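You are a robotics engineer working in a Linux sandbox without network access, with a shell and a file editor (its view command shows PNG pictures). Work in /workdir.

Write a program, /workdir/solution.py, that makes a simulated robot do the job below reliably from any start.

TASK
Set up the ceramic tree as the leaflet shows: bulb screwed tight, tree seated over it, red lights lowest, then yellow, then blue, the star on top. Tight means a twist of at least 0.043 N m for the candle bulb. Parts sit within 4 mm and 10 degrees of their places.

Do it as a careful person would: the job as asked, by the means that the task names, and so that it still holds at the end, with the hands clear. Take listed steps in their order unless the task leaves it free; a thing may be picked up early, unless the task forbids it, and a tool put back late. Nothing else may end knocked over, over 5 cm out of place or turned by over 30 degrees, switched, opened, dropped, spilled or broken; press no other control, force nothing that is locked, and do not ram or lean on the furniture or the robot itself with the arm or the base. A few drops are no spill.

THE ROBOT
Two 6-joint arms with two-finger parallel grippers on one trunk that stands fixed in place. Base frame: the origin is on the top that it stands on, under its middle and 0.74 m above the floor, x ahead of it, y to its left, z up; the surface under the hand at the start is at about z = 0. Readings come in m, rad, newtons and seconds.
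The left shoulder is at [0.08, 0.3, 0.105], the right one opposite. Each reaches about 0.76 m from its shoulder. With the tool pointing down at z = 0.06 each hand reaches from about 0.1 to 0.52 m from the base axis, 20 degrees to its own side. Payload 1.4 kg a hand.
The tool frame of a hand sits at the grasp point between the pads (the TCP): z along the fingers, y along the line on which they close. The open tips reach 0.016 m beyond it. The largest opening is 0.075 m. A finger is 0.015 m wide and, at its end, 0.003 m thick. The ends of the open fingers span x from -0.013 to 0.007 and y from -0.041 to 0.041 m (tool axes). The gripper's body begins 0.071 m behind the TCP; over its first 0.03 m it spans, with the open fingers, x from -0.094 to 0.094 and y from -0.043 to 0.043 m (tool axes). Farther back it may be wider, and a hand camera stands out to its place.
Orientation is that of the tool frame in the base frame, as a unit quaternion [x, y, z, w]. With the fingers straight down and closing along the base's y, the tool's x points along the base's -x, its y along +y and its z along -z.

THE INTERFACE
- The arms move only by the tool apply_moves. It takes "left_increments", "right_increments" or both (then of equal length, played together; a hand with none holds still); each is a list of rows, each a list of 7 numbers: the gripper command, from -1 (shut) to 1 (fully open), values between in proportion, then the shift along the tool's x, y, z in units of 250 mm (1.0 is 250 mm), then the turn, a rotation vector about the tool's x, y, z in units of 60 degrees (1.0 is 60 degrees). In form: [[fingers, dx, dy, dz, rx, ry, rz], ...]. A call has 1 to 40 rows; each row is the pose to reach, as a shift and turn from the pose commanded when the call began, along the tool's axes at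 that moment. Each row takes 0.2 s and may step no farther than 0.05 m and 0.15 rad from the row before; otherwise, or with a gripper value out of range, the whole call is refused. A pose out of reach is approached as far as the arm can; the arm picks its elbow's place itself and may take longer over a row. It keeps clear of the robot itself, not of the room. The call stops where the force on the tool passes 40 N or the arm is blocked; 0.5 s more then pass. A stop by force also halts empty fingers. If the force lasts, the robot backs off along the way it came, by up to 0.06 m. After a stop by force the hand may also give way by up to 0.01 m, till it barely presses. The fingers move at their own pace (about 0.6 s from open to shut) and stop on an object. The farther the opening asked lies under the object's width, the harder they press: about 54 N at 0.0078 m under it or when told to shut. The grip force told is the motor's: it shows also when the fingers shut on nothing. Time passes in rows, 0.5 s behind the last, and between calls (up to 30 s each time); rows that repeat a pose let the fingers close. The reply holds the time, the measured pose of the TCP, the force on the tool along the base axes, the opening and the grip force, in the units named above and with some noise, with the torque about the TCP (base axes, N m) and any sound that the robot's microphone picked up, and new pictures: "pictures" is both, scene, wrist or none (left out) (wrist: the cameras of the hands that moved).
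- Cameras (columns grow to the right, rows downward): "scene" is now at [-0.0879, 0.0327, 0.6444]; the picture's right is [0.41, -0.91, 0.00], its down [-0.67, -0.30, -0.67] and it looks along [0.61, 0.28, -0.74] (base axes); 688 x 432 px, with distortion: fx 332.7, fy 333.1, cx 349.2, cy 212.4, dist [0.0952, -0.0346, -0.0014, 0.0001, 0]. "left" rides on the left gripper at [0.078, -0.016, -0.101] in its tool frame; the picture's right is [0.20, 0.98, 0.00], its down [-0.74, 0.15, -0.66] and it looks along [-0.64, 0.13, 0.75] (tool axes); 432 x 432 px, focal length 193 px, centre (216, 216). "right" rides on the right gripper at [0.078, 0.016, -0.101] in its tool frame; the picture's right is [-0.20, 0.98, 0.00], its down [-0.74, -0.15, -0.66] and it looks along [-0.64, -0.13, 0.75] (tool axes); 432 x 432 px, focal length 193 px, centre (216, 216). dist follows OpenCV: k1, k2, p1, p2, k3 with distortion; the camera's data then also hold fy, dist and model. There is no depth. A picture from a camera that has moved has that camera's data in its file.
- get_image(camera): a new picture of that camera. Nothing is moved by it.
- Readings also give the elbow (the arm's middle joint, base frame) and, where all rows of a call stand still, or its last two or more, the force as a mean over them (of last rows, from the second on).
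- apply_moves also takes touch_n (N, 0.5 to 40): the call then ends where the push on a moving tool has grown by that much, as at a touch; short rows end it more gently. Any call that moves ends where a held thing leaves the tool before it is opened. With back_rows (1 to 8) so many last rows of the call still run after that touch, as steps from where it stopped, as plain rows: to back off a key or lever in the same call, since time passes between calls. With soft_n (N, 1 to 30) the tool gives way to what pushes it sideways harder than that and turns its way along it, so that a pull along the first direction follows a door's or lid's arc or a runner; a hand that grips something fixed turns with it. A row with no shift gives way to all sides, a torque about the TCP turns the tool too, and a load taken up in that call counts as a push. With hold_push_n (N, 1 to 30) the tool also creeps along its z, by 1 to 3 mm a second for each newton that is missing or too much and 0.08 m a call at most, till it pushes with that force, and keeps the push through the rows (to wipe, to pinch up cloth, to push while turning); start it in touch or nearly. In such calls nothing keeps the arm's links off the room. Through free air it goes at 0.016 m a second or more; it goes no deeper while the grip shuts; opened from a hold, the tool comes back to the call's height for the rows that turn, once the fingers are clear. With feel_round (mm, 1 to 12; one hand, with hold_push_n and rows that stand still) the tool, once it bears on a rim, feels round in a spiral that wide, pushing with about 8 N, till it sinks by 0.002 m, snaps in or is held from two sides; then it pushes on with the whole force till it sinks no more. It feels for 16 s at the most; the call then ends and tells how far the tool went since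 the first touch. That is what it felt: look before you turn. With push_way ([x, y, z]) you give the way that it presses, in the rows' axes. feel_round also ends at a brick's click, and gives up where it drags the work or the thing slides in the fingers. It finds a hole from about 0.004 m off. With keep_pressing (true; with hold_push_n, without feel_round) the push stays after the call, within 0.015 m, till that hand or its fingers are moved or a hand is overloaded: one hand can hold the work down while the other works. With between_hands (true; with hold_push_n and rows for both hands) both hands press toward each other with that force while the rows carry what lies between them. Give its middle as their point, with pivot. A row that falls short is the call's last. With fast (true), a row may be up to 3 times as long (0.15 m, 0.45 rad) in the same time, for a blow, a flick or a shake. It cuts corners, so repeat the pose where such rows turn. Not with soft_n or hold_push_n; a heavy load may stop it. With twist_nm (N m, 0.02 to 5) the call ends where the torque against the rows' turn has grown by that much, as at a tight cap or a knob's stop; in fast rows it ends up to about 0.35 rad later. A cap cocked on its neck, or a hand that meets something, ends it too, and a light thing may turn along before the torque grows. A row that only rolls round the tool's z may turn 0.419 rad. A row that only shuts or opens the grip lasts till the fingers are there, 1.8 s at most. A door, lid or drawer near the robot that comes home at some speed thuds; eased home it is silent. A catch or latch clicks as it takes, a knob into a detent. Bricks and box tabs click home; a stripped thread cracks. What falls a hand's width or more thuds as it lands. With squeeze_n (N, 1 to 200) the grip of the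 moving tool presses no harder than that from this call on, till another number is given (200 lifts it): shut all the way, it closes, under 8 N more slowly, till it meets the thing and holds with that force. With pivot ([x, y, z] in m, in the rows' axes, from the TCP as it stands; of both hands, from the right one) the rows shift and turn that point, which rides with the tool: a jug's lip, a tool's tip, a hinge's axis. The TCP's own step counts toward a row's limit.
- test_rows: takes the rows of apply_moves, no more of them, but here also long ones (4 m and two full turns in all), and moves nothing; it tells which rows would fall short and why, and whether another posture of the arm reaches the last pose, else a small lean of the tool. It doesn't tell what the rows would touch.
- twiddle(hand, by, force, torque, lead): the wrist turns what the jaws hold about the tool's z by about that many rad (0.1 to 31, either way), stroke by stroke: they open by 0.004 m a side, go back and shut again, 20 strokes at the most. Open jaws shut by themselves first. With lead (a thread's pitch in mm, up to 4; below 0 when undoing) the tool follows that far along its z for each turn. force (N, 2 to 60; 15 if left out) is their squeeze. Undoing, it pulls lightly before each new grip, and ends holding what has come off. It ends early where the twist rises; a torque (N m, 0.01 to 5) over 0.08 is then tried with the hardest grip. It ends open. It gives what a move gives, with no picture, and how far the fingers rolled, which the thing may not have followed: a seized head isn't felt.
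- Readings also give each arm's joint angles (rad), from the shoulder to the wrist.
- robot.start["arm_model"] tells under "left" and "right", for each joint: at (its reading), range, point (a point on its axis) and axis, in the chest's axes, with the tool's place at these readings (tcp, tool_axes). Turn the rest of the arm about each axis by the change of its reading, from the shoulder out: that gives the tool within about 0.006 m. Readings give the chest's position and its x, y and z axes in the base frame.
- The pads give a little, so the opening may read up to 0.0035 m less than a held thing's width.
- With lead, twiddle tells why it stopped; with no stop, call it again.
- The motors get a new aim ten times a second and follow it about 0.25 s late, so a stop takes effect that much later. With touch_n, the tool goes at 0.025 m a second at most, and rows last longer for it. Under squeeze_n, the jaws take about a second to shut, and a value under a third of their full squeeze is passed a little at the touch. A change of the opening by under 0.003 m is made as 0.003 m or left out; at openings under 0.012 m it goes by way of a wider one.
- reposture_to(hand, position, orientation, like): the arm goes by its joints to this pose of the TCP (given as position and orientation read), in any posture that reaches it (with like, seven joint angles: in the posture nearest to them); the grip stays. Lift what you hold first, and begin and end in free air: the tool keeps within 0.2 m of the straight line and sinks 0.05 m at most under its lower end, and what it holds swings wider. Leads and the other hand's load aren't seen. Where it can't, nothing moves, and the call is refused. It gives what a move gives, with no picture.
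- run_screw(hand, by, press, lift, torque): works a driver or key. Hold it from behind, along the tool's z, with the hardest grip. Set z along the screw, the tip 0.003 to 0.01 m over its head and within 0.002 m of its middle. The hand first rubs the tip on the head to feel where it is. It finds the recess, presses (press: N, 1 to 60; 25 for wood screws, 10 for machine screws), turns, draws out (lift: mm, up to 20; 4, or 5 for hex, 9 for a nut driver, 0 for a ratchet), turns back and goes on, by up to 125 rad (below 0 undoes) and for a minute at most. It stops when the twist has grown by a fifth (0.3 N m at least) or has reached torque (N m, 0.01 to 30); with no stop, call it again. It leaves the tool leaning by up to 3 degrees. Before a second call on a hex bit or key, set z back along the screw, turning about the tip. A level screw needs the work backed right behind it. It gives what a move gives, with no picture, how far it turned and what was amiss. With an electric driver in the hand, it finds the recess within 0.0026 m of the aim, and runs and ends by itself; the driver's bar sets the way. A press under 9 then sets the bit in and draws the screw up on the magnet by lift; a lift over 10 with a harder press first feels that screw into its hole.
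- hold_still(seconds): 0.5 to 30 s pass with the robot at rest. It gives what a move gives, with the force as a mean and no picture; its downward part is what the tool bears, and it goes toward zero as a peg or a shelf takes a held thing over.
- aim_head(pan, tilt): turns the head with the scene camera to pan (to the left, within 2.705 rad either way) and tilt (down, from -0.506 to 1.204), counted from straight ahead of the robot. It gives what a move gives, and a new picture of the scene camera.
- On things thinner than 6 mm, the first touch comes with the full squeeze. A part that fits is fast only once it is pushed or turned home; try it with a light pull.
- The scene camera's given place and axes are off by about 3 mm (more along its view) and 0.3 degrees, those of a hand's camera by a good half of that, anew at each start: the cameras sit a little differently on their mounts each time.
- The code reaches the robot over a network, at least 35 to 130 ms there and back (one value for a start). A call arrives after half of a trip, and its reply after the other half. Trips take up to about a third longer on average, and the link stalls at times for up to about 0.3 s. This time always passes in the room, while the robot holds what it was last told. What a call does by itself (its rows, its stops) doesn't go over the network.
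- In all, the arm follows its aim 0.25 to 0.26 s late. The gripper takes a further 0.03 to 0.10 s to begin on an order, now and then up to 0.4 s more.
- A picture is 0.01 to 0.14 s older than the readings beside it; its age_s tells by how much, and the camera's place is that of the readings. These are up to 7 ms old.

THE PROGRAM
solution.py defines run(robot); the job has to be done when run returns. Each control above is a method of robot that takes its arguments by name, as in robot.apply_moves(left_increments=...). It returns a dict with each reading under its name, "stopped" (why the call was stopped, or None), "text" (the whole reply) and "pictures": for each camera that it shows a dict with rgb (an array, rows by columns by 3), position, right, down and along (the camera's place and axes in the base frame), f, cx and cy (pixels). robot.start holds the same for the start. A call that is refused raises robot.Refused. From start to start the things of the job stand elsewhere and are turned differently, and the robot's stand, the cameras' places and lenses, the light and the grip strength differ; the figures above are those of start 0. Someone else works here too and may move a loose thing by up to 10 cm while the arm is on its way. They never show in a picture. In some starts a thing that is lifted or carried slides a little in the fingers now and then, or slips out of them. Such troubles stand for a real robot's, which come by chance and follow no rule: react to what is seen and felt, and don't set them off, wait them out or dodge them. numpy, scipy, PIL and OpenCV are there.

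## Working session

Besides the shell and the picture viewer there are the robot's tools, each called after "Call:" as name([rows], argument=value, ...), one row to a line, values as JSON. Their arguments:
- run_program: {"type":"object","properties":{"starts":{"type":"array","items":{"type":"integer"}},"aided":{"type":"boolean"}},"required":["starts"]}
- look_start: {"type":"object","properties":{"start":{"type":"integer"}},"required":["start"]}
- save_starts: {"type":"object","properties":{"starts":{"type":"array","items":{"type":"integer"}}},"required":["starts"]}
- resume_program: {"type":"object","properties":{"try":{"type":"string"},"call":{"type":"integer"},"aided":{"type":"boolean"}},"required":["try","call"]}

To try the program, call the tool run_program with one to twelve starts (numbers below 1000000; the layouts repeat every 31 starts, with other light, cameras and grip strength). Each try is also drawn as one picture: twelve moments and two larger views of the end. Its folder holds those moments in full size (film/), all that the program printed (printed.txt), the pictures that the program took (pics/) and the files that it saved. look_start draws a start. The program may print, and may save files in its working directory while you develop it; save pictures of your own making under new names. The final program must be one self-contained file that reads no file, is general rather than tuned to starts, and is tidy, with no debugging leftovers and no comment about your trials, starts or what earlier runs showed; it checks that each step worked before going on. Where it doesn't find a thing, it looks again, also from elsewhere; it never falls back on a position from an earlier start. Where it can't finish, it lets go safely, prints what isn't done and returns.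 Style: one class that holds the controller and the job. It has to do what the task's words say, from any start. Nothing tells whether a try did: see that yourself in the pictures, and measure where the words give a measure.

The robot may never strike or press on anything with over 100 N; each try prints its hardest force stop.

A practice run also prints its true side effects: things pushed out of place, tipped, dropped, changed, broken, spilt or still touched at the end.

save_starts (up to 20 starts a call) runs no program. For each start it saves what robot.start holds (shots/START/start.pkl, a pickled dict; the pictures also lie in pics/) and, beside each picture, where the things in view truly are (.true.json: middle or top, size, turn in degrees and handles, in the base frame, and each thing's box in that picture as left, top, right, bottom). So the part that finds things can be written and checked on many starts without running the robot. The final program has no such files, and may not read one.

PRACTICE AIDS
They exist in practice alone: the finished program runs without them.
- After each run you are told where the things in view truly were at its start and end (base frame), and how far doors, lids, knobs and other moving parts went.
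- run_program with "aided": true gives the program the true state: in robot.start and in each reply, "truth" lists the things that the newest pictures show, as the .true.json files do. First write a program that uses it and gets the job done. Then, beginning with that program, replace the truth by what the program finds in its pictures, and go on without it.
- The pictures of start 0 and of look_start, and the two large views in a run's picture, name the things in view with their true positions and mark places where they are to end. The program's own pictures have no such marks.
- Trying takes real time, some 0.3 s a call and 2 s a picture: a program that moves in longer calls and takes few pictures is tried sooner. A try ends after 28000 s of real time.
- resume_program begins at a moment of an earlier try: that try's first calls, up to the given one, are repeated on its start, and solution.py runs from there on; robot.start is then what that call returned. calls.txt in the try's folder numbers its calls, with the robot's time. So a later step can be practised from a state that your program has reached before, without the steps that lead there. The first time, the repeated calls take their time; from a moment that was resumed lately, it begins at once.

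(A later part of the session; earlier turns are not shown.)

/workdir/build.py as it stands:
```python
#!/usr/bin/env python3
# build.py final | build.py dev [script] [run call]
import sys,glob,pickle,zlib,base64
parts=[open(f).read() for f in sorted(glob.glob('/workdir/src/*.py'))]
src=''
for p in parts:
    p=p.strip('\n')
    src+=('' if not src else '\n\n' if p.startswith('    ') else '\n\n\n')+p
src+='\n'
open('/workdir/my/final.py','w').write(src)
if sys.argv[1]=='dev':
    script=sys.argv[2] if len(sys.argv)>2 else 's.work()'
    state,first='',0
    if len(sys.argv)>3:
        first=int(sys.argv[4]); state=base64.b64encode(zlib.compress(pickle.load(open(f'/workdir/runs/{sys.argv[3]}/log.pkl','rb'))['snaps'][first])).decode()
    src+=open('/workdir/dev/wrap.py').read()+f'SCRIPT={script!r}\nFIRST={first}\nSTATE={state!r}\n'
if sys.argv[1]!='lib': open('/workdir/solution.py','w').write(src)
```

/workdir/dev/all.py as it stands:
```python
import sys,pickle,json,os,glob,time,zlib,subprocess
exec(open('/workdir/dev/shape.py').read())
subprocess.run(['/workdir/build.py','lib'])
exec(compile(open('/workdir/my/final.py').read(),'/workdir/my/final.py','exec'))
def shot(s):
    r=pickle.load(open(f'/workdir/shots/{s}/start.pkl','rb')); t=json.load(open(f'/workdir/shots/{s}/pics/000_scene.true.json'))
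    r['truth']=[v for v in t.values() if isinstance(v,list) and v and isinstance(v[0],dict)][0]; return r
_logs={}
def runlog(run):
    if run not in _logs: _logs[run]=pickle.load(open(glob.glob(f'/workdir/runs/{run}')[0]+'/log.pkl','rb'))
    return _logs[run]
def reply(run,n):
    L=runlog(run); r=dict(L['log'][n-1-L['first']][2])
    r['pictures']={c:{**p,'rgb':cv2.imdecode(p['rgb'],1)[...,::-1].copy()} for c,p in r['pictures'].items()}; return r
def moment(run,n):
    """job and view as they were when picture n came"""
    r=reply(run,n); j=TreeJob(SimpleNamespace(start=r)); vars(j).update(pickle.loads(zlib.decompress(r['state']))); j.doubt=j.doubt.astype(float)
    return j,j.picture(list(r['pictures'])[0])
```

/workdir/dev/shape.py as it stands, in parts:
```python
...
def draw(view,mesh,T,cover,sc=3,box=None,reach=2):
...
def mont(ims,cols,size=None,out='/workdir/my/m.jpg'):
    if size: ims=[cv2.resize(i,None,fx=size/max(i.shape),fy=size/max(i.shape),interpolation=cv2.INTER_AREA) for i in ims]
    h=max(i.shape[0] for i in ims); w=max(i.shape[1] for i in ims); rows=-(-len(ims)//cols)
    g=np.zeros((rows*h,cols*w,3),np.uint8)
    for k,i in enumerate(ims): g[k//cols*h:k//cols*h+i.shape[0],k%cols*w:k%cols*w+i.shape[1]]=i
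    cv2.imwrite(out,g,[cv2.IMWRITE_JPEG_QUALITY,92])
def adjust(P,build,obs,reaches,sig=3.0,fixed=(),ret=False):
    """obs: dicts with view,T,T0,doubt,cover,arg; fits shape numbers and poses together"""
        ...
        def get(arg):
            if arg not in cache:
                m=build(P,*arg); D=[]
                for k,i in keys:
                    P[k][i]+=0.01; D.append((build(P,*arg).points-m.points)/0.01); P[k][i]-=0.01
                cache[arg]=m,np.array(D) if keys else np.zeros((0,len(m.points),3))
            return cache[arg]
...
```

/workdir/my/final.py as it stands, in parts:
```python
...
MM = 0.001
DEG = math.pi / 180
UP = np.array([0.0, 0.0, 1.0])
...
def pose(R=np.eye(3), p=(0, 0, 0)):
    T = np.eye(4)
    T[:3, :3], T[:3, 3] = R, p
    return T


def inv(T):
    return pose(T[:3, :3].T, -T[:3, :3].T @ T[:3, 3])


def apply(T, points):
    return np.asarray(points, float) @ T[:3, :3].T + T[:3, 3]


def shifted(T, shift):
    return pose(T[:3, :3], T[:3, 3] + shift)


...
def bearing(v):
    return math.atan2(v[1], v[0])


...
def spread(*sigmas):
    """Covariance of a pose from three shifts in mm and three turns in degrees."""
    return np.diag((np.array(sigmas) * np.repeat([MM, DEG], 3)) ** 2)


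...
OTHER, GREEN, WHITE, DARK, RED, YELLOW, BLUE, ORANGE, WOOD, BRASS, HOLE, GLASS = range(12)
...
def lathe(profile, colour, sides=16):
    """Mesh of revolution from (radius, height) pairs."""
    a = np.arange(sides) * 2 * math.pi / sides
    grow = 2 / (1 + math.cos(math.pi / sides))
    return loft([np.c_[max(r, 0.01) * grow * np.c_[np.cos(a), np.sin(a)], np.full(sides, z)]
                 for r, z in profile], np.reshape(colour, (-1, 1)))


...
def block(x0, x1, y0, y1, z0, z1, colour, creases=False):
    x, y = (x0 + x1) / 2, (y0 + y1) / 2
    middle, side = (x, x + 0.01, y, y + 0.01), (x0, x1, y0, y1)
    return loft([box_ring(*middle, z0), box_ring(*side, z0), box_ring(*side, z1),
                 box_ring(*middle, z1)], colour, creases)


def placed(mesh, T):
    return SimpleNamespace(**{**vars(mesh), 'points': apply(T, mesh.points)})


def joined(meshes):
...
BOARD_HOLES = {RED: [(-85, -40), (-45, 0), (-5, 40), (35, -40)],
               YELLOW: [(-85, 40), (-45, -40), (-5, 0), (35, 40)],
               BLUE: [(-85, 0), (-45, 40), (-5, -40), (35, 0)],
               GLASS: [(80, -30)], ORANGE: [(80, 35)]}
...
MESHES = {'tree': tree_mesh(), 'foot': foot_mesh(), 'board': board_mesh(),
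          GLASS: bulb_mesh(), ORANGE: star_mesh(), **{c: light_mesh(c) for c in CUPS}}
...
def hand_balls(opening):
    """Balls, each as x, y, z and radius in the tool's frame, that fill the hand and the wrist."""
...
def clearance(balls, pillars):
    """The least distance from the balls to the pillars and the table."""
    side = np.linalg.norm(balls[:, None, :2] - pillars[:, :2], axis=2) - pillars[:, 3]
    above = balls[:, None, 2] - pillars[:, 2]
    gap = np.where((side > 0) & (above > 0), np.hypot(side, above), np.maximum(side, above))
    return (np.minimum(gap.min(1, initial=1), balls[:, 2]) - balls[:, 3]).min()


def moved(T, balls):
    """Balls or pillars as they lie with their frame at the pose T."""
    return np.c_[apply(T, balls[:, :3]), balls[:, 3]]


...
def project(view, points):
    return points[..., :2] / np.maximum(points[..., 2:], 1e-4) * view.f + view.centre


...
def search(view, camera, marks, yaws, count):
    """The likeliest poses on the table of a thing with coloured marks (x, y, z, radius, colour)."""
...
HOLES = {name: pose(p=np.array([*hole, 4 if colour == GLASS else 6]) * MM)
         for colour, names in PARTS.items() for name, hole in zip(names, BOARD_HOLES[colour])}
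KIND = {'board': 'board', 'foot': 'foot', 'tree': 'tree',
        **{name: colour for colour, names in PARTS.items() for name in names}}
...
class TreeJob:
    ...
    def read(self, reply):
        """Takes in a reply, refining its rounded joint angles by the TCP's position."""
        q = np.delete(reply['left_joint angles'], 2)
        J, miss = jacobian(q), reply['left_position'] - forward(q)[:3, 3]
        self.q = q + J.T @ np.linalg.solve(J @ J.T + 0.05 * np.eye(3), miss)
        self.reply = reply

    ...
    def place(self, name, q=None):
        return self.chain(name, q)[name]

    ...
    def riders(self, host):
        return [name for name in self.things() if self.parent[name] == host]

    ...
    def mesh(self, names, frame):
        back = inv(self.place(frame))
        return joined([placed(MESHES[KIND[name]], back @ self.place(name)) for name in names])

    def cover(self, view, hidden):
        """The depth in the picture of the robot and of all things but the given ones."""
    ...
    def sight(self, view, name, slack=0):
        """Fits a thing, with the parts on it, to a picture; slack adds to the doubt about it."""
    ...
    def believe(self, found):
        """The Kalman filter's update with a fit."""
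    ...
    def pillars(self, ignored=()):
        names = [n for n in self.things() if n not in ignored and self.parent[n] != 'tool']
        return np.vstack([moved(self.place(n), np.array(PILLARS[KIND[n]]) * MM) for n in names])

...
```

View /workdir/runs/017_start8/film.png

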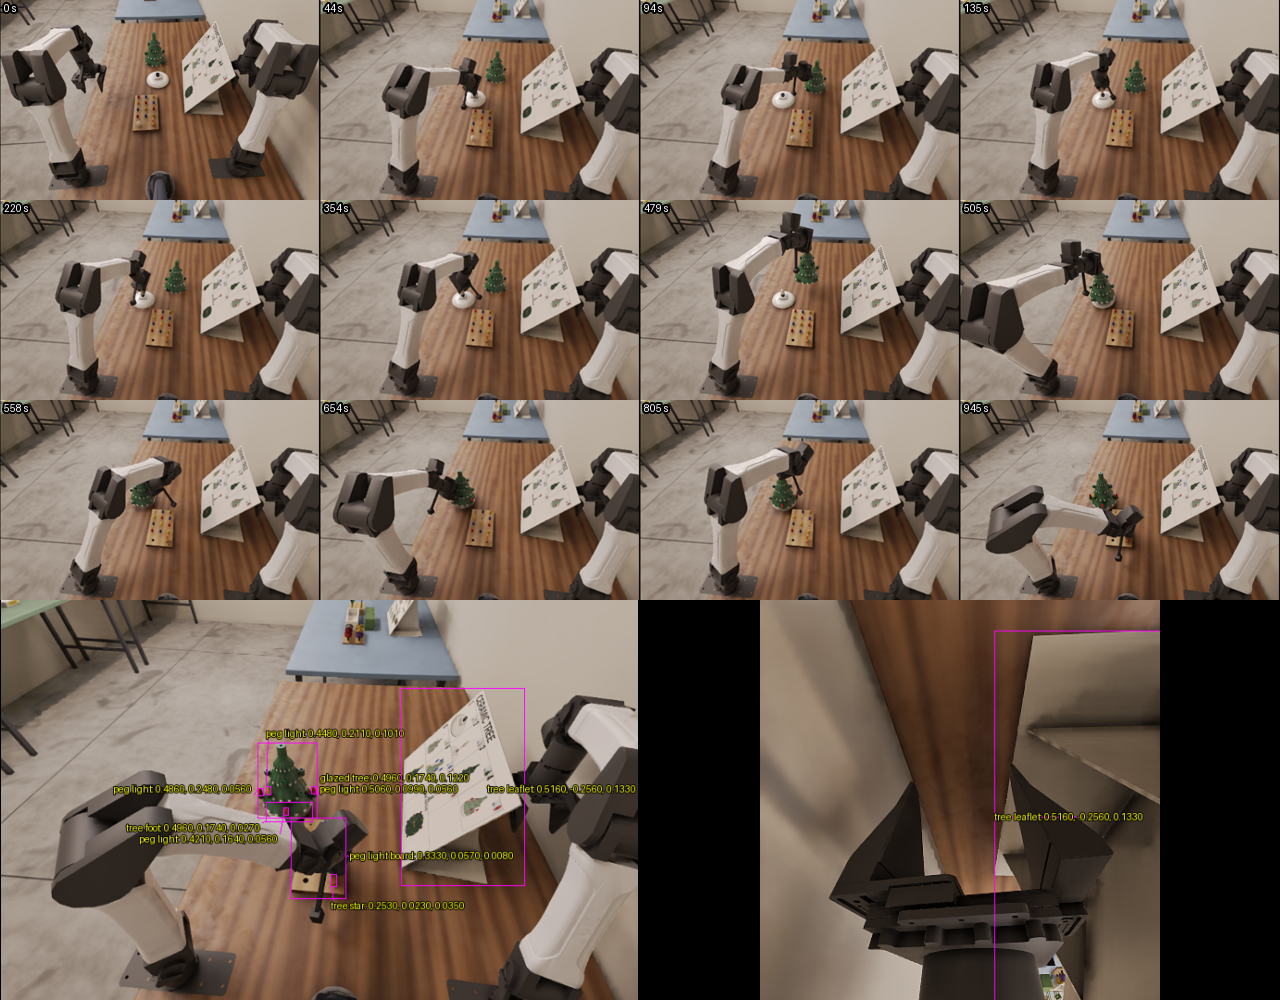

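```bash
cd /workdir; ls runs/017_start8/film | tail -4; cat > /tmp/t1.py <<'E'
exec(open('/workdir/dev/all.py').read())
j,v=moment('017_start8',493)
T=j.place('tool'); print(T[:3,3],bearing(T[:3,2])/DEG,math.asin(T[2,2])/DEG)
P=j.pillars(['yellow light 4']); B=moved(T,hand_balls(0.0115))
c=[clearance(b[None],P) for b in B]; i=np.argsort(c)[:4]; print(hand_balls(0.0115)[i]*1000,np.array(c)[i]*1000); print(np.array(c[-3:])*1000)
pts=apply(inv(T)@j.place('star'),MESHES[ORANGE].points[10:20])*1000; print(pts)
ims=[]
for n in (214,220,236):
    j,v=moment('017_start8',n); X=inv(j.place('scene'))@j.place('tool')
    c=project(v,apply(X,[0.02,0,-0.1])).astype(int); lo=c-60; sc=4
    im=cv2.resize(v.rgb[max(lo[1],0):lo[1]+120,lo[0]:lo[0]+120,::-1].clip(0,255).astype(np.uint8),None,fx=sc,fy=sc,interpolation=cv2.INTER_CUBIC); lo[1]=max(lo[1],0)
    for b in moved(X,hand_balls(0.022))[-5:]:
        cv2.circle(im,tuple(((project(v,b[:3])-lo+.5)*sc).astype(int).tolist()),int(b[3]/b[2]*v.f*sc),(0,255,255),1)
    ims.append(im)
j,v=moment('017_start8',493); own=['board']+j.riders('board')
f=j.sight(v,'board'); ims.append(draw(v,j.mesh(own,'board'),f.pose,j.cover(v,own),sc=1.2,box=(0,0,432,400))[::-1,::-1])
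mont(ims,2)
E
python3 /tmp/t1.py
```

```text
08_558s.png
09_654s.png
10_805s.png
11_945s.png
[0.3  0.02 0.03] -20.055120888187208 -45.98640674055399
[[ -4.34 -17.09 -46.    11.34]
 [ -1.47 -14.22 -33.     8.47]
 [  5.47  -7.28  13.5    1.53]
 [  5.47   7.28  13.5    1.53]] [0.72 1.03 2.11 2.15]
[46.88 46.37 35.87]
[[  7.62 -13.86 -51.11]
 [ 12.46 -11.76 -37.9 ]
 [  4.18  -6.81 -27.45]
 [ 17.92 -10.48 -27.17]
 [ 25.8   -9.58 -15.37]
 [ 29.46 -13.94 -28.4 ]
 [ 42.6  -18.34 -31.56]
 [ 31.13 -17.37 -39.89]
 [ 31.37 -20.98 -53.64]
 [ 20.62 -16.02 -45.76]]
```

View /workdir/my/m.jpg

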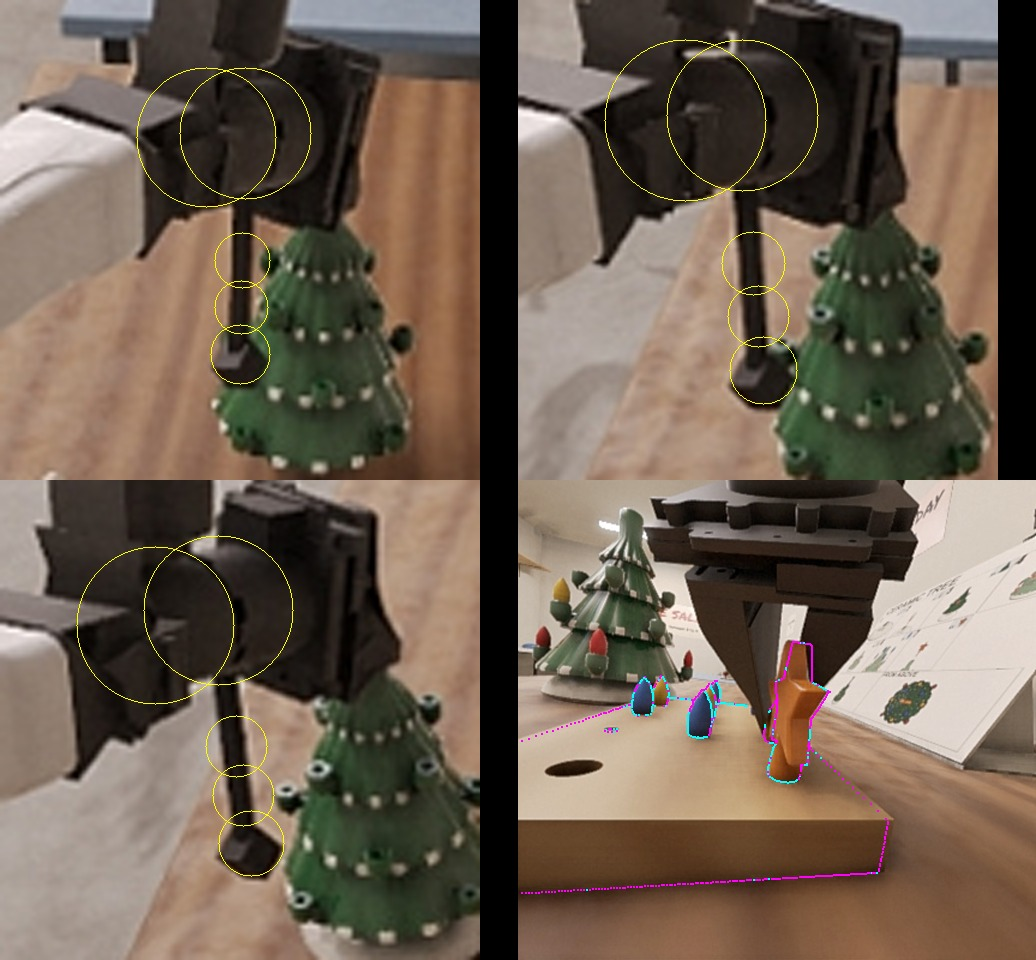

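```bash
cd /workdir; cat > dev/ins.py <<'E'
# relative error (belief - truth) of the part against the tree during insertions
import sys,re,numpy as np
for run in sys.argv[1:]:
    tree=None; on=False
    for l in open(f'/workdir/runs/{run}/trace.txt'):
        v=[np.array(x.split(),float) for x in re.findall(r'\[([-\d. ]+)\]',l)]
        if '> insert' in l and 'bulb' not in l: on=True; print('\n'+l.strip())
        elif re.search('> (set_|turn|recover)',l): on=False
        if 'turn_tree' in l or 'SETBACK' in l or 'TEXT' in l or 'NOTE' in l: print(l.strip()[:200])
        if on and 'saw tree' in l: tree=v
        elif on and ' saw ' in l: print(' ',l.split()[0],re.search(r'sh.*?\[',l).group()[:-1],'z',v[1][2],'relerr',(v[2]-tree[2]).round(1) if len(v)>2 and len(tree)>2 else '',*l.split()[-2:])
        elif on and 'sight' in l: print(l.strip())
E
python3 dev/ins.py 017_start8 | tr -s ' '; awk '/turn_tree/{f=1} /pick/{f=0} f' runs/017_start8/trace.txt | grep -E "saw|move" | head -24 | tr -s ' ' | cut -c1-140
```

```text
263 > insert red light 1 tree t=551
 266 sh 0.69 n 69 sur 2.1 z 75.4 relerr [-1. -1.3 3.4] 0.5 1
 268 sh 0.71 n 68 sur 2.1 z 60.6 relerr [-0.6 -1.1 2.7] 0.3 0
 275 sh 0.74 n 68 sur 1.3 z 54.8 relerr [-1.4 -0.9 2.9] 0.2 0
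 277 sh 0.76 n 51 sur 1.7 z 40.1 relerr [-1.3 -1.6 3.2] 0.3 1
 281 sh 0.61 n 66 sur 3.4 z 40.6 relerr [-2.1 -2.2 3.7] 0.9 0

294 > insert red light 2 tree t=605
 297 sh 0.73 n 63 sur 1.4 z 72.5 relerr [-1.1 -0.6 2.3] 1.5 1
 301 sh 0.78 n 69 sur 1.4 z 59.0 relerr [-1.5 -0.8 3. ] 0.5 3
 309 sh 0.74 n 67 sur 1.4 z 53.5 relerr [-2.3 0.2 3.5] 0.1 4
 311 sh 0.76 n 69 sur 1.5 z 54.3 relerr [-2.9 0.2 3.3] 0.3 4
 313 sh 0.75 n 70 sur 1.2 z 49.4 relerr [-2.7 0.1 2.5] 0.9 7
 321 sh 0.70 n 67 sur 1.4 z 48.3 relerr [-2.3 0. 2.4] 1.2 16
 331 sh 0.75 n 57 sur 1.4 z 43.6 relerr [-2.6 0.9 2.7] 1.4 16
 335 sh 0.65 n 61 sur 2.5 z 40.0 relerr [-0.6 -0.9 3.1] 0.8 0
335 > turn_tree t=672

373 > insert red light 3 tree t=740
 376 sh 0.69 n 67 sur 2.1 z 77.8 relerr [ 0.3 -1. 2. ] 1.1 1
 382 sh 0.77 n 64 sur 1.6 z 60.1 relerr [-0.2 -1. 2.3] 0.8 0
 388 sh 0.77 n 70 sur 2.2 z 55.8 relerr [-0.3 -0.3 2. ] 0.9 0
 390 sh 0.82 n 47 sur 1.5 z 41.7 relerr [-0.3 -0.7 2.9] 1.0 1
 394 sh 0.67 n 62 sur 2.1 z 41.7 relerr [-0.9 0.5 2.9] 0.7 0
394 > turn_tree t=775

427 > insert red light 4 tree t=834
 430 sh 0.70 n 62 sur 0.8 z 77.3 relerr [ 0.3 -1.1 2.4] 1.3 1
 435 sh 0.71 n 64 sur 0.9 z 60.6 relerr [ 0.4 -1.4 2.7] 0.6 0
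 443 sh 0.79 n 65 sur 1.7 z 56.3 relerr [-0.4 -0.1 2.4] 0.4 1
 445 sh 0.75 n 66 sur 1.3 z 55.3 relerr [-0.3 0.8 2.4] 0.3 1
 447 sh 0.79 n 44 sur 1.3 z 41.6 relerr [0.1 0.2 2.7] 0.8 1
 451 sh 0.75 n 51 sur 2.3 z 41.5 relerr [-0.4 1.1 2.7] 1.0 0

466 > insert yellow light 1 tree t=900
 469 sh 0.64 n 63 sur 0.9 z 120.6 relerr [0. 0.6 1.8] 0.6 1
 473 sh 0.68 n 63 sur 0.6 z 106.1 relerr [0.5 0.1 2.3] 0.5 1
 476 sh 0.62 n 62 sur 0.7 z 100.3 relerr [-0.3 0. 2.5] 0.1 1
 478 sh 0.79 n 44 sur 0.9 z 86.4 relerr [-0.7 0.1 2.6] 0.6 1
 482 sh 0.83 n 48 sur 2.1 z 87.0 relerr [0.1 0.1 3.2] 0.7 0
493 SETBACK pick the board is not seen where it should be
336 move 16 by [ 62. -30.5 143.4] err [-0.1 2.4 -2.7] bias [-1 -1 -3 10 -1 -6] 
337 move 4 by [-0.4 1.4 -2.4] err [ 0.9 0.1 -0.1] bias [-2 -1 -1 5 -3 -5] 
338 saw tree sh 0.73 n 380 sur 1.1 [-1.3 0.1 0.5 -0.2 0. -0.4] at [511.4 180.1 26. ] err [ 0. -1.5 -2.5] 0 0.4 0
339 move 8 by [ 5.5 -19.7 -44.2] err [-0.3 -1.8 0.8] bias [ 1 -2 -1 5 -1 -6] 
340 move 4 by [ 0. -1.8 0.8] err [-0.2 -1.1 0.9] bias [ 3 -3 -2 4 1 -3] 
341 move 4 by [-0.2 -1.1 0.9] err [-0.2 -0.9 0.9] bias [ 4 -5 -2 3 4 0] 
342 move 4 by [-0.1 -0.9 0.9] err [ 0.1 -0.7 0.9] bias [ 6 -6 -3 1 7 3] 
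343 move 4 by [ 0.1 -0.7 0.9] err [ 0.2 1.4 -1.3] bias [ 3 -6 1 -2 4 4] 
344 move 4 by [ 0.2 1.4 -1.3] err [ 0.4 0.8 -1.7] bias [ 2 -5 5 -5 1 4] 
345 move 4 by [ 0.4 0.8 -1.7] err [ 0.3 0.4 -1.6] bias [ 0 -5 9 -10 -1 4] 
346 saw tree sh 0.56 n 706 sur 0.7 [-0.8 -0.3 0.6 -0. 0.1 -0. ] at [511.5 180.1 26. ] err [ 0. -1.6 -2.5] 0 0.4 0
348 move 11 by [ 0.6 -0.2 5.4] err [1.9 1.4 0.6] bias [ 3 -5 7 -10 15 16] 
349 saw tree sh 0.60 n 592 sur 1.2 [-3.8 0.8 0.3 0.3 -0. 0.6] at [508.4 179.8 26.1] err [ 0. -2.2 -2.4] 0 0.4 0
350 move 12 by [1. 0.6 2.8] err [-0.5 2.9 0. ] bias [ 0 -5 2 1 19 15] 
351 saw tree sh 0.62 n 696 sur 0.8 [-2.1 -1.1 0.7 -0.1 0.1 -2. ] at [507.5 178.2 26.2] err [ 0. -0.7 -2.3] 1 0.3 0
352 move 11 by [-0.7 2.1 -0.4] err [ 0.6 -1.7 1.1] bias [ 3 -3 -2 3 20 18] 
353 saw tree sh 0.55 n 664 sur 1.2 [-0.7 3.4 0.2 -0.1 0.1 -4. ] at [504.9 179.6 26.2] err [ 0.3 -2. -2.3] 0 0.3 0
354 move 11 by [ 0.9 -3.2 -1.8] err [ 4.1 -0.8 0.9] bias [ 2 6 -14 3 26 24] 
355 saw tree sh 0.53 n 652 sur 1.4 [-4. 2.1 0.5 0.1 -0.3 1.5] at [502.1 177.3 26.3] err [ 0.5 1.3 -2.2] 0 0.2 0
356 move 3 by [0. 0. 0.] err [0.9 0.5 0.2] bias [ 0 -5 9 -10 -1 4] [0.04, 0.03, -0.05]
358 move 12 by [-14.1 -13.7 44.9] err [ 0.5 -0.8 -0.1] bias [ 2 0 2 -5 1 4] 
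359 saw tree sh 0.70 n 390 sur 1.6 [-2. 0.3 -2.2 -0.1 -0.3 0.2] at [500.7 174.6 27.9] err [-0.4 -0.5 -0.6] 1 0.1 0
395 move 11 by [ 40.3 -57. 149.9] err [ 4.8 0.7 -3.8] bias [ -1 11 -15 7 -3 -5] 
396 move 4 by [ 5.1 -0. -2.8] err [-0.2 -0.7 -0.8] bias [ -1 12 -14 6 -6 -2] 
```

```bash
cd /workdir; cat > /tmp/t1.py <<'E'
exec(open('/workdir/dev/all.py').read())
import re
ns=[int(l.split()[0]) for l in open('runs/017_start8/trace.txt') if 'saw board' in l][1:]
def bm(P,riders):
    x0,x1,y0,y1,z0,z1=P['b']; r,R=P['h']
    hole=lambda r:lathe([(r+1.5, z1+ 0.1), (r, z1 + 0.1), (0, z1 + 0.1)],[WOOD, HOLE], 10)
    return joined([block(x0,x1,y0,y1,z0,z1,WOOD,True)]+[placed(hole(R if c==GLASS else r),pose(p=(x*MM,y*MM,0))) for c in BOARD_HOLES for x,y in BOARD_HOLES[c]]+[placed(MESHES[KIND[n]],shifted(HOLES[n],UP*MM*P['z'][{'bulb':0,'star':1}.get(n,2)])) for n in riders])
obs=[]
for n in ns:
    j,v=moment('017_start8',n); f=j.sight(v,'board'); own=['board']+j.riders('board'); j.believe(f)
    obs.append(dict(view=v,T=f.pose,T0=f.pose,doubt=spread(1,1,1,.3,.3,.3),cover=j.cover(v,own),arg=(tuple(own[1:]),)))
P={'b':[-105,105,-60,60,0,16],'h':[2.8,5.5],'z':[0,0,0]}
P=adjust(P,bm,obs,(4,3,2,2),fixed=(('z',2),)); print(P)
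mont([draw(o['view'],bm(P,*o['arg']),o['T'],o['cover'],sc=1.5,box=(0,0,432,270))[::-1,::-1] for o in obs[5::5][:6]],2)
E
python3 /tmp/t1.py
```

```text
share 0.774 min 0.66 med miss 0.200
{'b': [-105.29, 104.97, -59.96, 60.24, 1.13, 17.01], 'h': [2.83, 6.43], 'z': [-0.75, -0.32, 0.0]}
```

View /workdir/my/m.jpg

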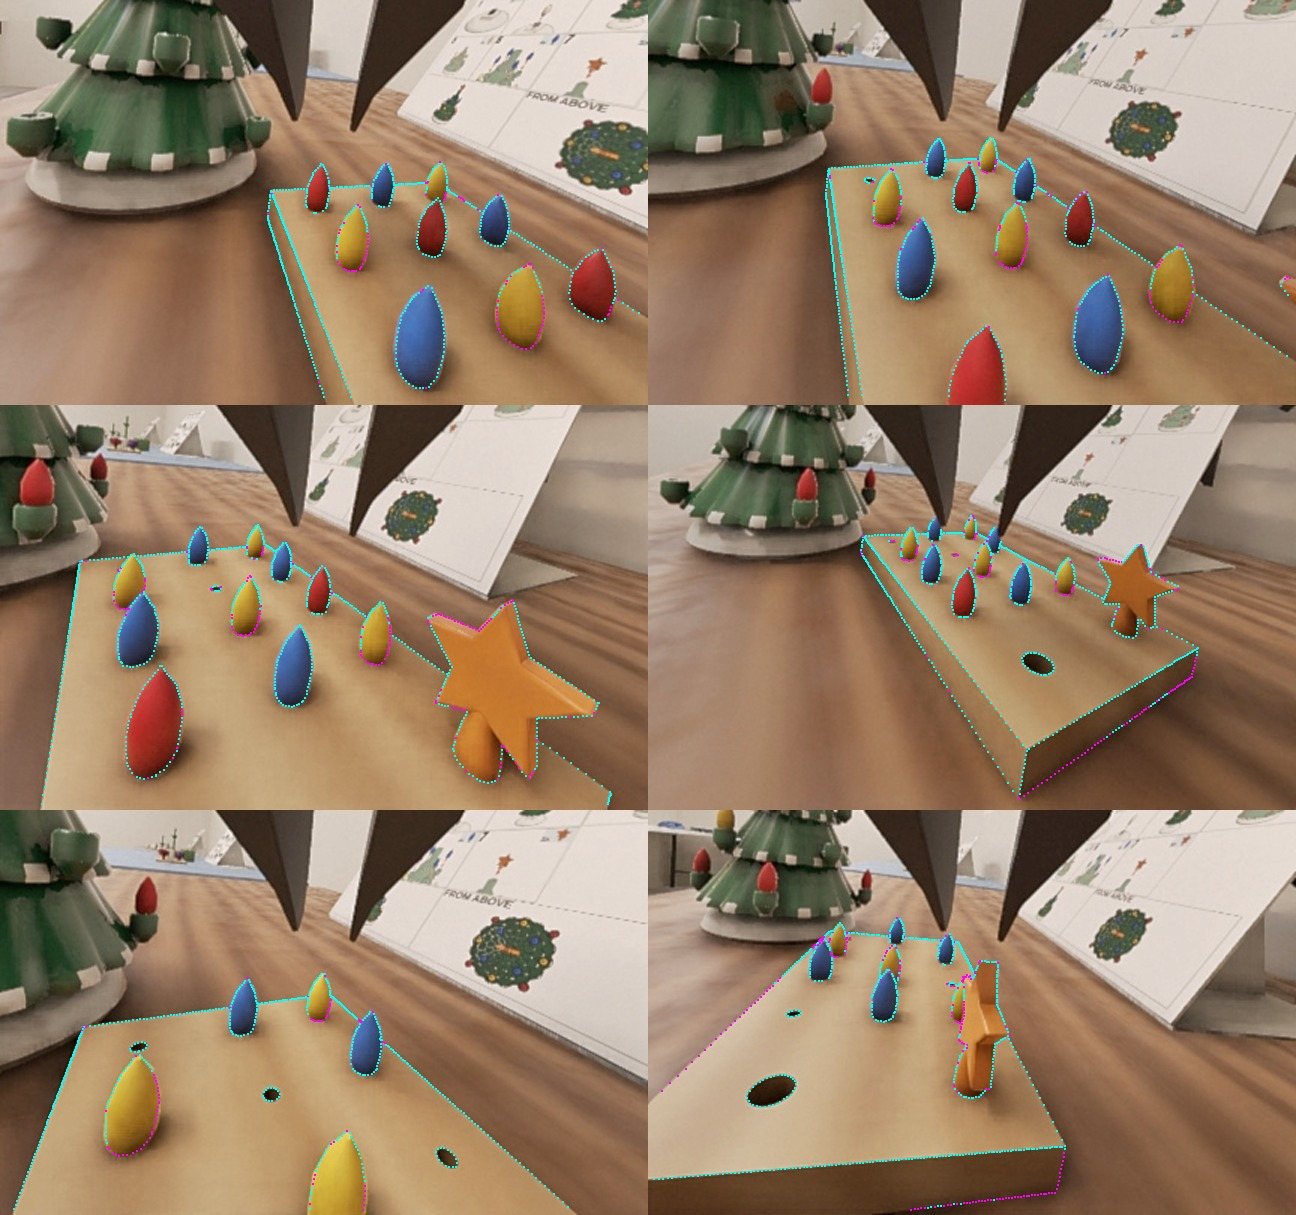

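```bash
cd /workdir; ls; wc -l src/* dev/*.py build.py ed.py; cat build.py; cat ed.py
```

```text
build.py
dev
ed.py
my
pics
runs
shots
solution.py
src
start0
   207 src/a_geom.py
    59 src/b_mesh.py
   150 src/c_shapes.py
   247 src/d_vision.py
   233 src/e_belief.py
   186 src/f_motion.py
   308 src/g_job.py
    18 dev/all.py
    95 dev/base.py
    48 dev/cal1.py
    34 dev/cal2.py
    18 dev/cal3.py
    13 dev/ex1.py
    17 dev/ex2.py
    15 dev/ex2r.py
    29 dev/ex3r.py
    20 dev/ex4.py
    29 dev/ex4r.py
    37 dev/ex5r.py
    33 dev/ex6r.py
    27 dev/ex7r.py
    19 dev/ex8r.py
    40 dev/ex9r.py
    29 dev/f1.py
    49 dev/f2.py
    52 dev/f3.py
    12 dev/ins.py
    54 dev/kin.py
    17 dev/lm.py
    39 dev/mock.py
    15 dev/mont.py
    17 dev/ov.py
    17 dev/sect.py
    94 dev/shape.py
    62 dev/wrap.py
    17 build.py
    13 ed.py
  2369 total
#!/usr/bin/env python3
# build.py final | build.py dev [script] [run call]
import sys,glob,pickle,zlib,base64
parts=[open(f).read() for f in sorted(glob.glob('/workdir/src/*.py'))]
src=''
for p in parts:
    p=p.strip('\n')
    src+=('' if not src else '\n\n' if p.startswith('    ') else '\n\n\n')+p
src+='\n'
open('/workdir/my/final.py','w').write(src)
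if sys.argv[1]=='dev':
    script=sys.argv[2] if len(sys.argv)>2 else 's.work()'
    state,first='',0
    if len(sys.argv)>3:
        first=int(sys.argv[4]); state=base64.b64encode(zlib.compress(pickle.load(open(f'/workdir/runs/{sys.argv[3]}/log.pkl','rb'))['snaps'][first])).decode()
    src+=open('/workdir/dev/wrap.py').read()+f'SCRIPT={script!r}\nFIRST={first}\nSTATE={state!r}\n'
if sys.argv[1]!='lib': open('/workdir/solution.py','w').write(src)
def sub(f,old,new,n=1):
    f='/workdir/'+(f if '/' in f else 'src/'+f); s=open(f).read()
    assert s.count(old)==n,(f,s.count(old),old[:60])
    open(f,'w').write(s.replace(old,new))
def method(f,name,new):
    """replace a def (at any indent) by new text; '' deletes"""
    import re
    f='/workdir/'+(f if '/' in f else 'src/'+f); s=open(f).read()
    m=re.search(r'^( *)def '+name+r'\(',s,re.M); ind=len(m.group(1))
    e=re.search(r'\n\n+(?= {0,%d}[^ \n])|\n*\Z'%ind,s[m.end():])
    a,b=m.start(),m.end()+e.start()
    s=s[:a]+new.strip('\n')+s[b:] if new else s[:a]+s[m.end()+e.end():]
    open(f,'w').write(s)
```

```bash
cd /workdir; cat src/a_geom.py src/b_mesh.py
```

```text
"""Sets up the ceramic tree: bulb, tree, red, yellow and blue lights, star.

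The left arm does all the work. The things are found by fitting meshes to the edges in the
pictures; a Kalman filter turns these fits into the places of the things and into the errors of
the arm's own readings. Lengths are in metres, except for the shapes, which are in millimetres.
"""
import itertools
import math
from types import SimpleNamespace

import cv2
import numpy as np
from scipy.spatial.transform import Rotation

MM = 0.001
DEG = math.pi / 180
UP = np.array([0.0, 0.0, 1.0])


# ---------------------------------------------------------------- poses

def unit(v):
    return np.asarray(v, float) / np.linalg.norm(v)


def rot(v):
    return cv2.Rodrigues(np.array(v, float).reshape(3, 1))[0]


def rotvec(R):
    return Rotation.from_matrix(R).as_rotvec()


def rx(a):
    c, s = math.cos(a), math.sin(a)
    return np.array([[1, 0, 0], [0, c, -s], [0, s, c]])


def ry(a):
    c, s = math.cos(a), math.sin(a)
    return np.array([[c, 0, s], [0, 1, 0], [-s, 0, c]])


def rz(a):
    c, s = math.cos(a), math.sin(a)
    return np.array([[c, -s, 0], [s, c, 0], [0, 0, 1]])


def pose(R=np.eye(3), p=(0, 0, 0)):
    T = np.eye(4)
    T[:3, :3], T[:3, 3] = R, p
    return T


def inv(T):
    return pose(T[:3, :3].T, -T[:3, :3].T @ T[:3, 3])


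def apply(T, points):
    return np.asarray(points, float) @ T[:3, :3].T + T[:3, 3]


def shifted(T, shift):
    return pose(T[:3, :3], T[:3, 3] + shift)


def twist(v):
    """The pose given by a shift v[:3] and a turn v[3:]."""
    return pose(rot(v[3:]), v[:3])


def between(A, B):
    """The shift and turn, in the axes of A, that lead from A to B."""
    D = inv(A) @ B
    return np.r_[D[:3, 3], rotvec(D[:3, :3])]


def adjoint(T):
    """Carries a small shift and turn from the frame T over to the frame in which T is given."""
    R = T[:3, :3]
    return np.block([[R, np.cross(T[:3, 3], R.T).T], [np.zeros((3, 3)), R]])


def upright(T):
    """The pose turned by the least angle that sets its z straight up."""
    axis = np.cross(T[:3, 2], UP)
    return pose(rot(axis * tilt_of(T) / max(np.linalg.norm(axis), 1e-9)) @ T[:3, :3], T[:3, 3])


def wrap(a, period=2 * math.pi):
    return (a + period / 2) % period - period / 2


def heading(a):
    return np.array([math.cos(a), math.sin(a), 0.0])


def bearing(v):
    return math.atan2(v[1], v[0])


def yaw_of(T):
    return bearing(T[:3, 0])


def tilt_of(T):
    return math.acos(np.clip(T[2, 2], -1, 1))


def level_distance(a, b):
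    return math.hypot(a[0] - b[0], a[1] - b[1])


def spread(*sigmas):
    """Covariance of a pose from three shifts in mm and three turns in degrees."""
    return np.diag((np.array(sigmas) * np.repeat([MM, DEG], 3)) ** 2)


# ---------------------------------------------------------------- the left arm

ARM_BASE = np.array([0.06, 0.3, 0.105])
LINKS = np.array([[0.02, 0, 0], [0, 0, 0.264], [0.245, 0, 0.06], [0.074, 0, 0]])
WRIST_TO_TCP = np.array([0.044, 0, 0.1663])
LEVEL_TOOL = ry(math.pi / 2)
JOINT_RANGE = np.array([[-2.583, 3.019], [-1.536, 2.059], [0.3, 3.054],
                        [-1.536, 1.536], [0.035, 3.107], [-2.059, 2.059]])
JOINT_STIFFNESS = np.array([80, 80, 80, 10, 10, 10])
ROW_UNITS = np.repeat([0.25, 60 * DEG], 3)
FULL_OPENING = 0.075


def aim(point, azimuth, pitch):
    """Tool pose with level jaws that points along the azimuth and down by the pitch."""
    return pose(rz(azimuth) @ ry(pitch) @ LEVEL_TOOL, point)


def link_steps(q):
    """The six links, each at its joint, and the tool, each in the frame of the one before."""
    turns = ry(q[1]), ry(q[2] - math.pi / 2), ry(q[3]), rz(q[4] - math.pi / 2)
    return [pose(rz(-q[0]), ARM_BASE), *map(pose, turns, LINKS), pose(rx(-q[5]) @ LEVEL_TOOL),
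            pose(p=WRIST_TO_TCP)]


def link_frames(q):
    return list(itertools.accumulate(link_steps(q), np.matmul))


def forward(q):
    return link_frames(q)[-1]


def solve(T, margin=0.0):
    """Joint angles for a tool pose; None if it is out of reach or within margin of a limit."""
    wrist = T[:3, 3] - T[:3, :3] @ WRIST_TO_TCP - ARM_BASE
    yaw = bearing(wrist)
    R = rz(-yaw) @ T[:3, :3]
    side = math.asin(min(1, max(-1, R[1, 2])))
    pitch = math.atan2(-R[2, 2], R[0, 2])
    roll = rz(-side) @ ry(-pitch) @ R @ LEVEL_TOOL.T
    out = math.hypot(*wrist[:2]) - LINKS[0, 0] - LINKS[3, 0] * math.cos(pitch)
    high = wrist[2] + LINKS[3, 0] * math.sin(pitch)
    upper, fore = LINKS[1, 2], math.hypot(LINKS[2, 0], LINKS[2, 2])
    cosine = (out ** 2 + high ** 2 - upper ** 2 - fore ** 2) / (2 * upper * fore)
    if abs(cosine) >= 1:
        return None
    bend = math.acos(cosine)
    shoulder = math.atan2(out, high) - math.atan2(fore * math.sin(bend), upper + fore * cosine)
    elbow = bend + math.atan2(LINKS[2, 2], LINKS[2, 0])
    q = np.array([-yaw, shoulder, elbow, pitch - shoulder - elbow + math.pi / 2,
                  side + math.pi / 2, -math.atan2(roll[2, 1], roll[1, 1])])
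    return q if joint_room(q) >= margin else None


def joint_room(q):
    return min((q - JOINT_RANGE[:, 0]).min(), (JOINT_RANGE[:, 1] - q).min())


def jacobian(q):
    """How the TCP moves with each joint."""
    frames = np.array(link_frames(q))
    axes = [-frames[0, :3, 2], *frames[1:4, :3, 1], frames[4, :3, 2], -frames[5, :3, 2]]
    return np.cross(axes, frames[6, :3, 3] - frames[:6, :3, 3]).T


def joint_path(corners, pace):
    """Joint angles along straight lines between the corners, about a pace of the tool apart."""
    path = []
    for a, b in zip(corners, corners[1:]):
        tools = [forward(q) for q in np.linspace(a, b, 5)]
        steps = np.array([between(A, B) for A, B in zip(tools, tools[1:])])
        length = 4 * (np.linalg.norm(steps.reshape(4, 2, 3), axis=2) * [1, 0.25]).max()
        path += list(np.linspace(a, b, 2 + int(length / pace))[1:])
    return path


def withdrawn(T, distance):
    """A tool pose drawn up and a little back."""
    return shifted(T, distance * (0.9 * UP - 0.4 * heading(bearing(T[:3, 2]))))


def reach_of(point):
    return level_distance(point, ARM_BASE)


def outward(point):
    """The azimuth in which the arm stretches to reach the point."""
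    return bearing(point - ARM_BASE)
# ---------------------------------------------------------------- shapes

OTHER, GREEN, WHITE, DARK, RED, YELLOW, BLUE, ORANGE, WOOD, BRASS, HOLE, GLASS = range(12)


def loft(rings, colour, creases=False):
    """Mesh through rings of points that run anticlockwise, from the bottom up."""
    rings = np.asarray(rings, float)
    n, m = rings.shape[:2]
    a = np.arange((n - 1) * m).reshape(n - 1, m)
    b = np.roll(a, -1, 1)
    lower, upper = a, a + a.size
    faces = np.vstack([np.dstack([a, b, b + m]), np.dstack([a, b + m, a + m])]).reshape(-1, 3)
    edges = np.vstack([np.dstack([a, a + m, upper, np.roll(lower, 1, 1)]),
                       np.dstack([a[1:], b[1:], lower[1:], upper[:-1]])]).reshape(-1, 4)
    points = rings.reshape(-1, 3) * MM
    corner = points[faces]
    normal = np.cross(corner[:, 1] - corner[:, 0], corner[:, 2] - corner[:, 0])
    normal /= np.linalg.norm(normal, axis=1, keepdims=True) + 1e-30
    sharp = (normal[edges[:, 2]] * normal[edges[:, 3]]).sum(1) < 0.5
    return SimpleNamespace(points=points, faces=faces, edges=edges, crease=sharp & creases,
                           colour=np.tile(np.broadcast_to(colour, a.shape).ravel(), 2))


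def lathe(profile, colour, sides=16):
    """Mesh of revolution from (radius, height) pairs."""
    a = np.arange(sides) * 2 * math.pi / sides
    grow = 2 / (1 + math.cos(math.pi / sides))
    return loft([np.c_[max(r, 0.01) * grow * np.c_[np.cos(a), np.sin(a)], np.full(sides, z)]
                 for r, z in profile], np.reshape(colour, (-1, 1)))


def box_ring(x0, x1, y0, y1, z):
    return [[x0, y0, z], [x1, y0, z], [x1, y1, z], [x0, y1, z]]


def block(x0, x1, y0, y1, z0, z1, colour, creases=False):
    x, y = (x0 + x1) / 2, (y0 + y1) / 2
    middle, side = (x, x + 0.01, y, y + 0.01), (x0, x1, y0, y1)
    return loft([box_ring(*middle, z0), box_ring(*side, z0), box_ring(*side, z1),
                 box_ring(*middle, z1)], colour, creases)


def placed(mesh, T):
    return SimpleNamespace(**{**vars(mesh), 'points': apply(T, mesh.points)})


def joined(meshes):
    first_point = np.cumsum([0] + [len(m.points) for m in meshes])
    first_face = np.cumsum([0] + [len(m.faces) for m in meshes])
    return SimpleNamespace(
        points=np.vstack([m.points for m in meshes]),
        faces=np.vstack([m.faces + p for m, p in zip(meshes, first_point)]),
        edges=np.vstack([m.edges + [p, p, f, f]
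                         for m, p, f in zip(meshes, first_point, first_face)]),
        crease=np.concatenate([m.crease for m in meshes]),
        colour=np.concatenate([m.colour for m in meshes]))
```

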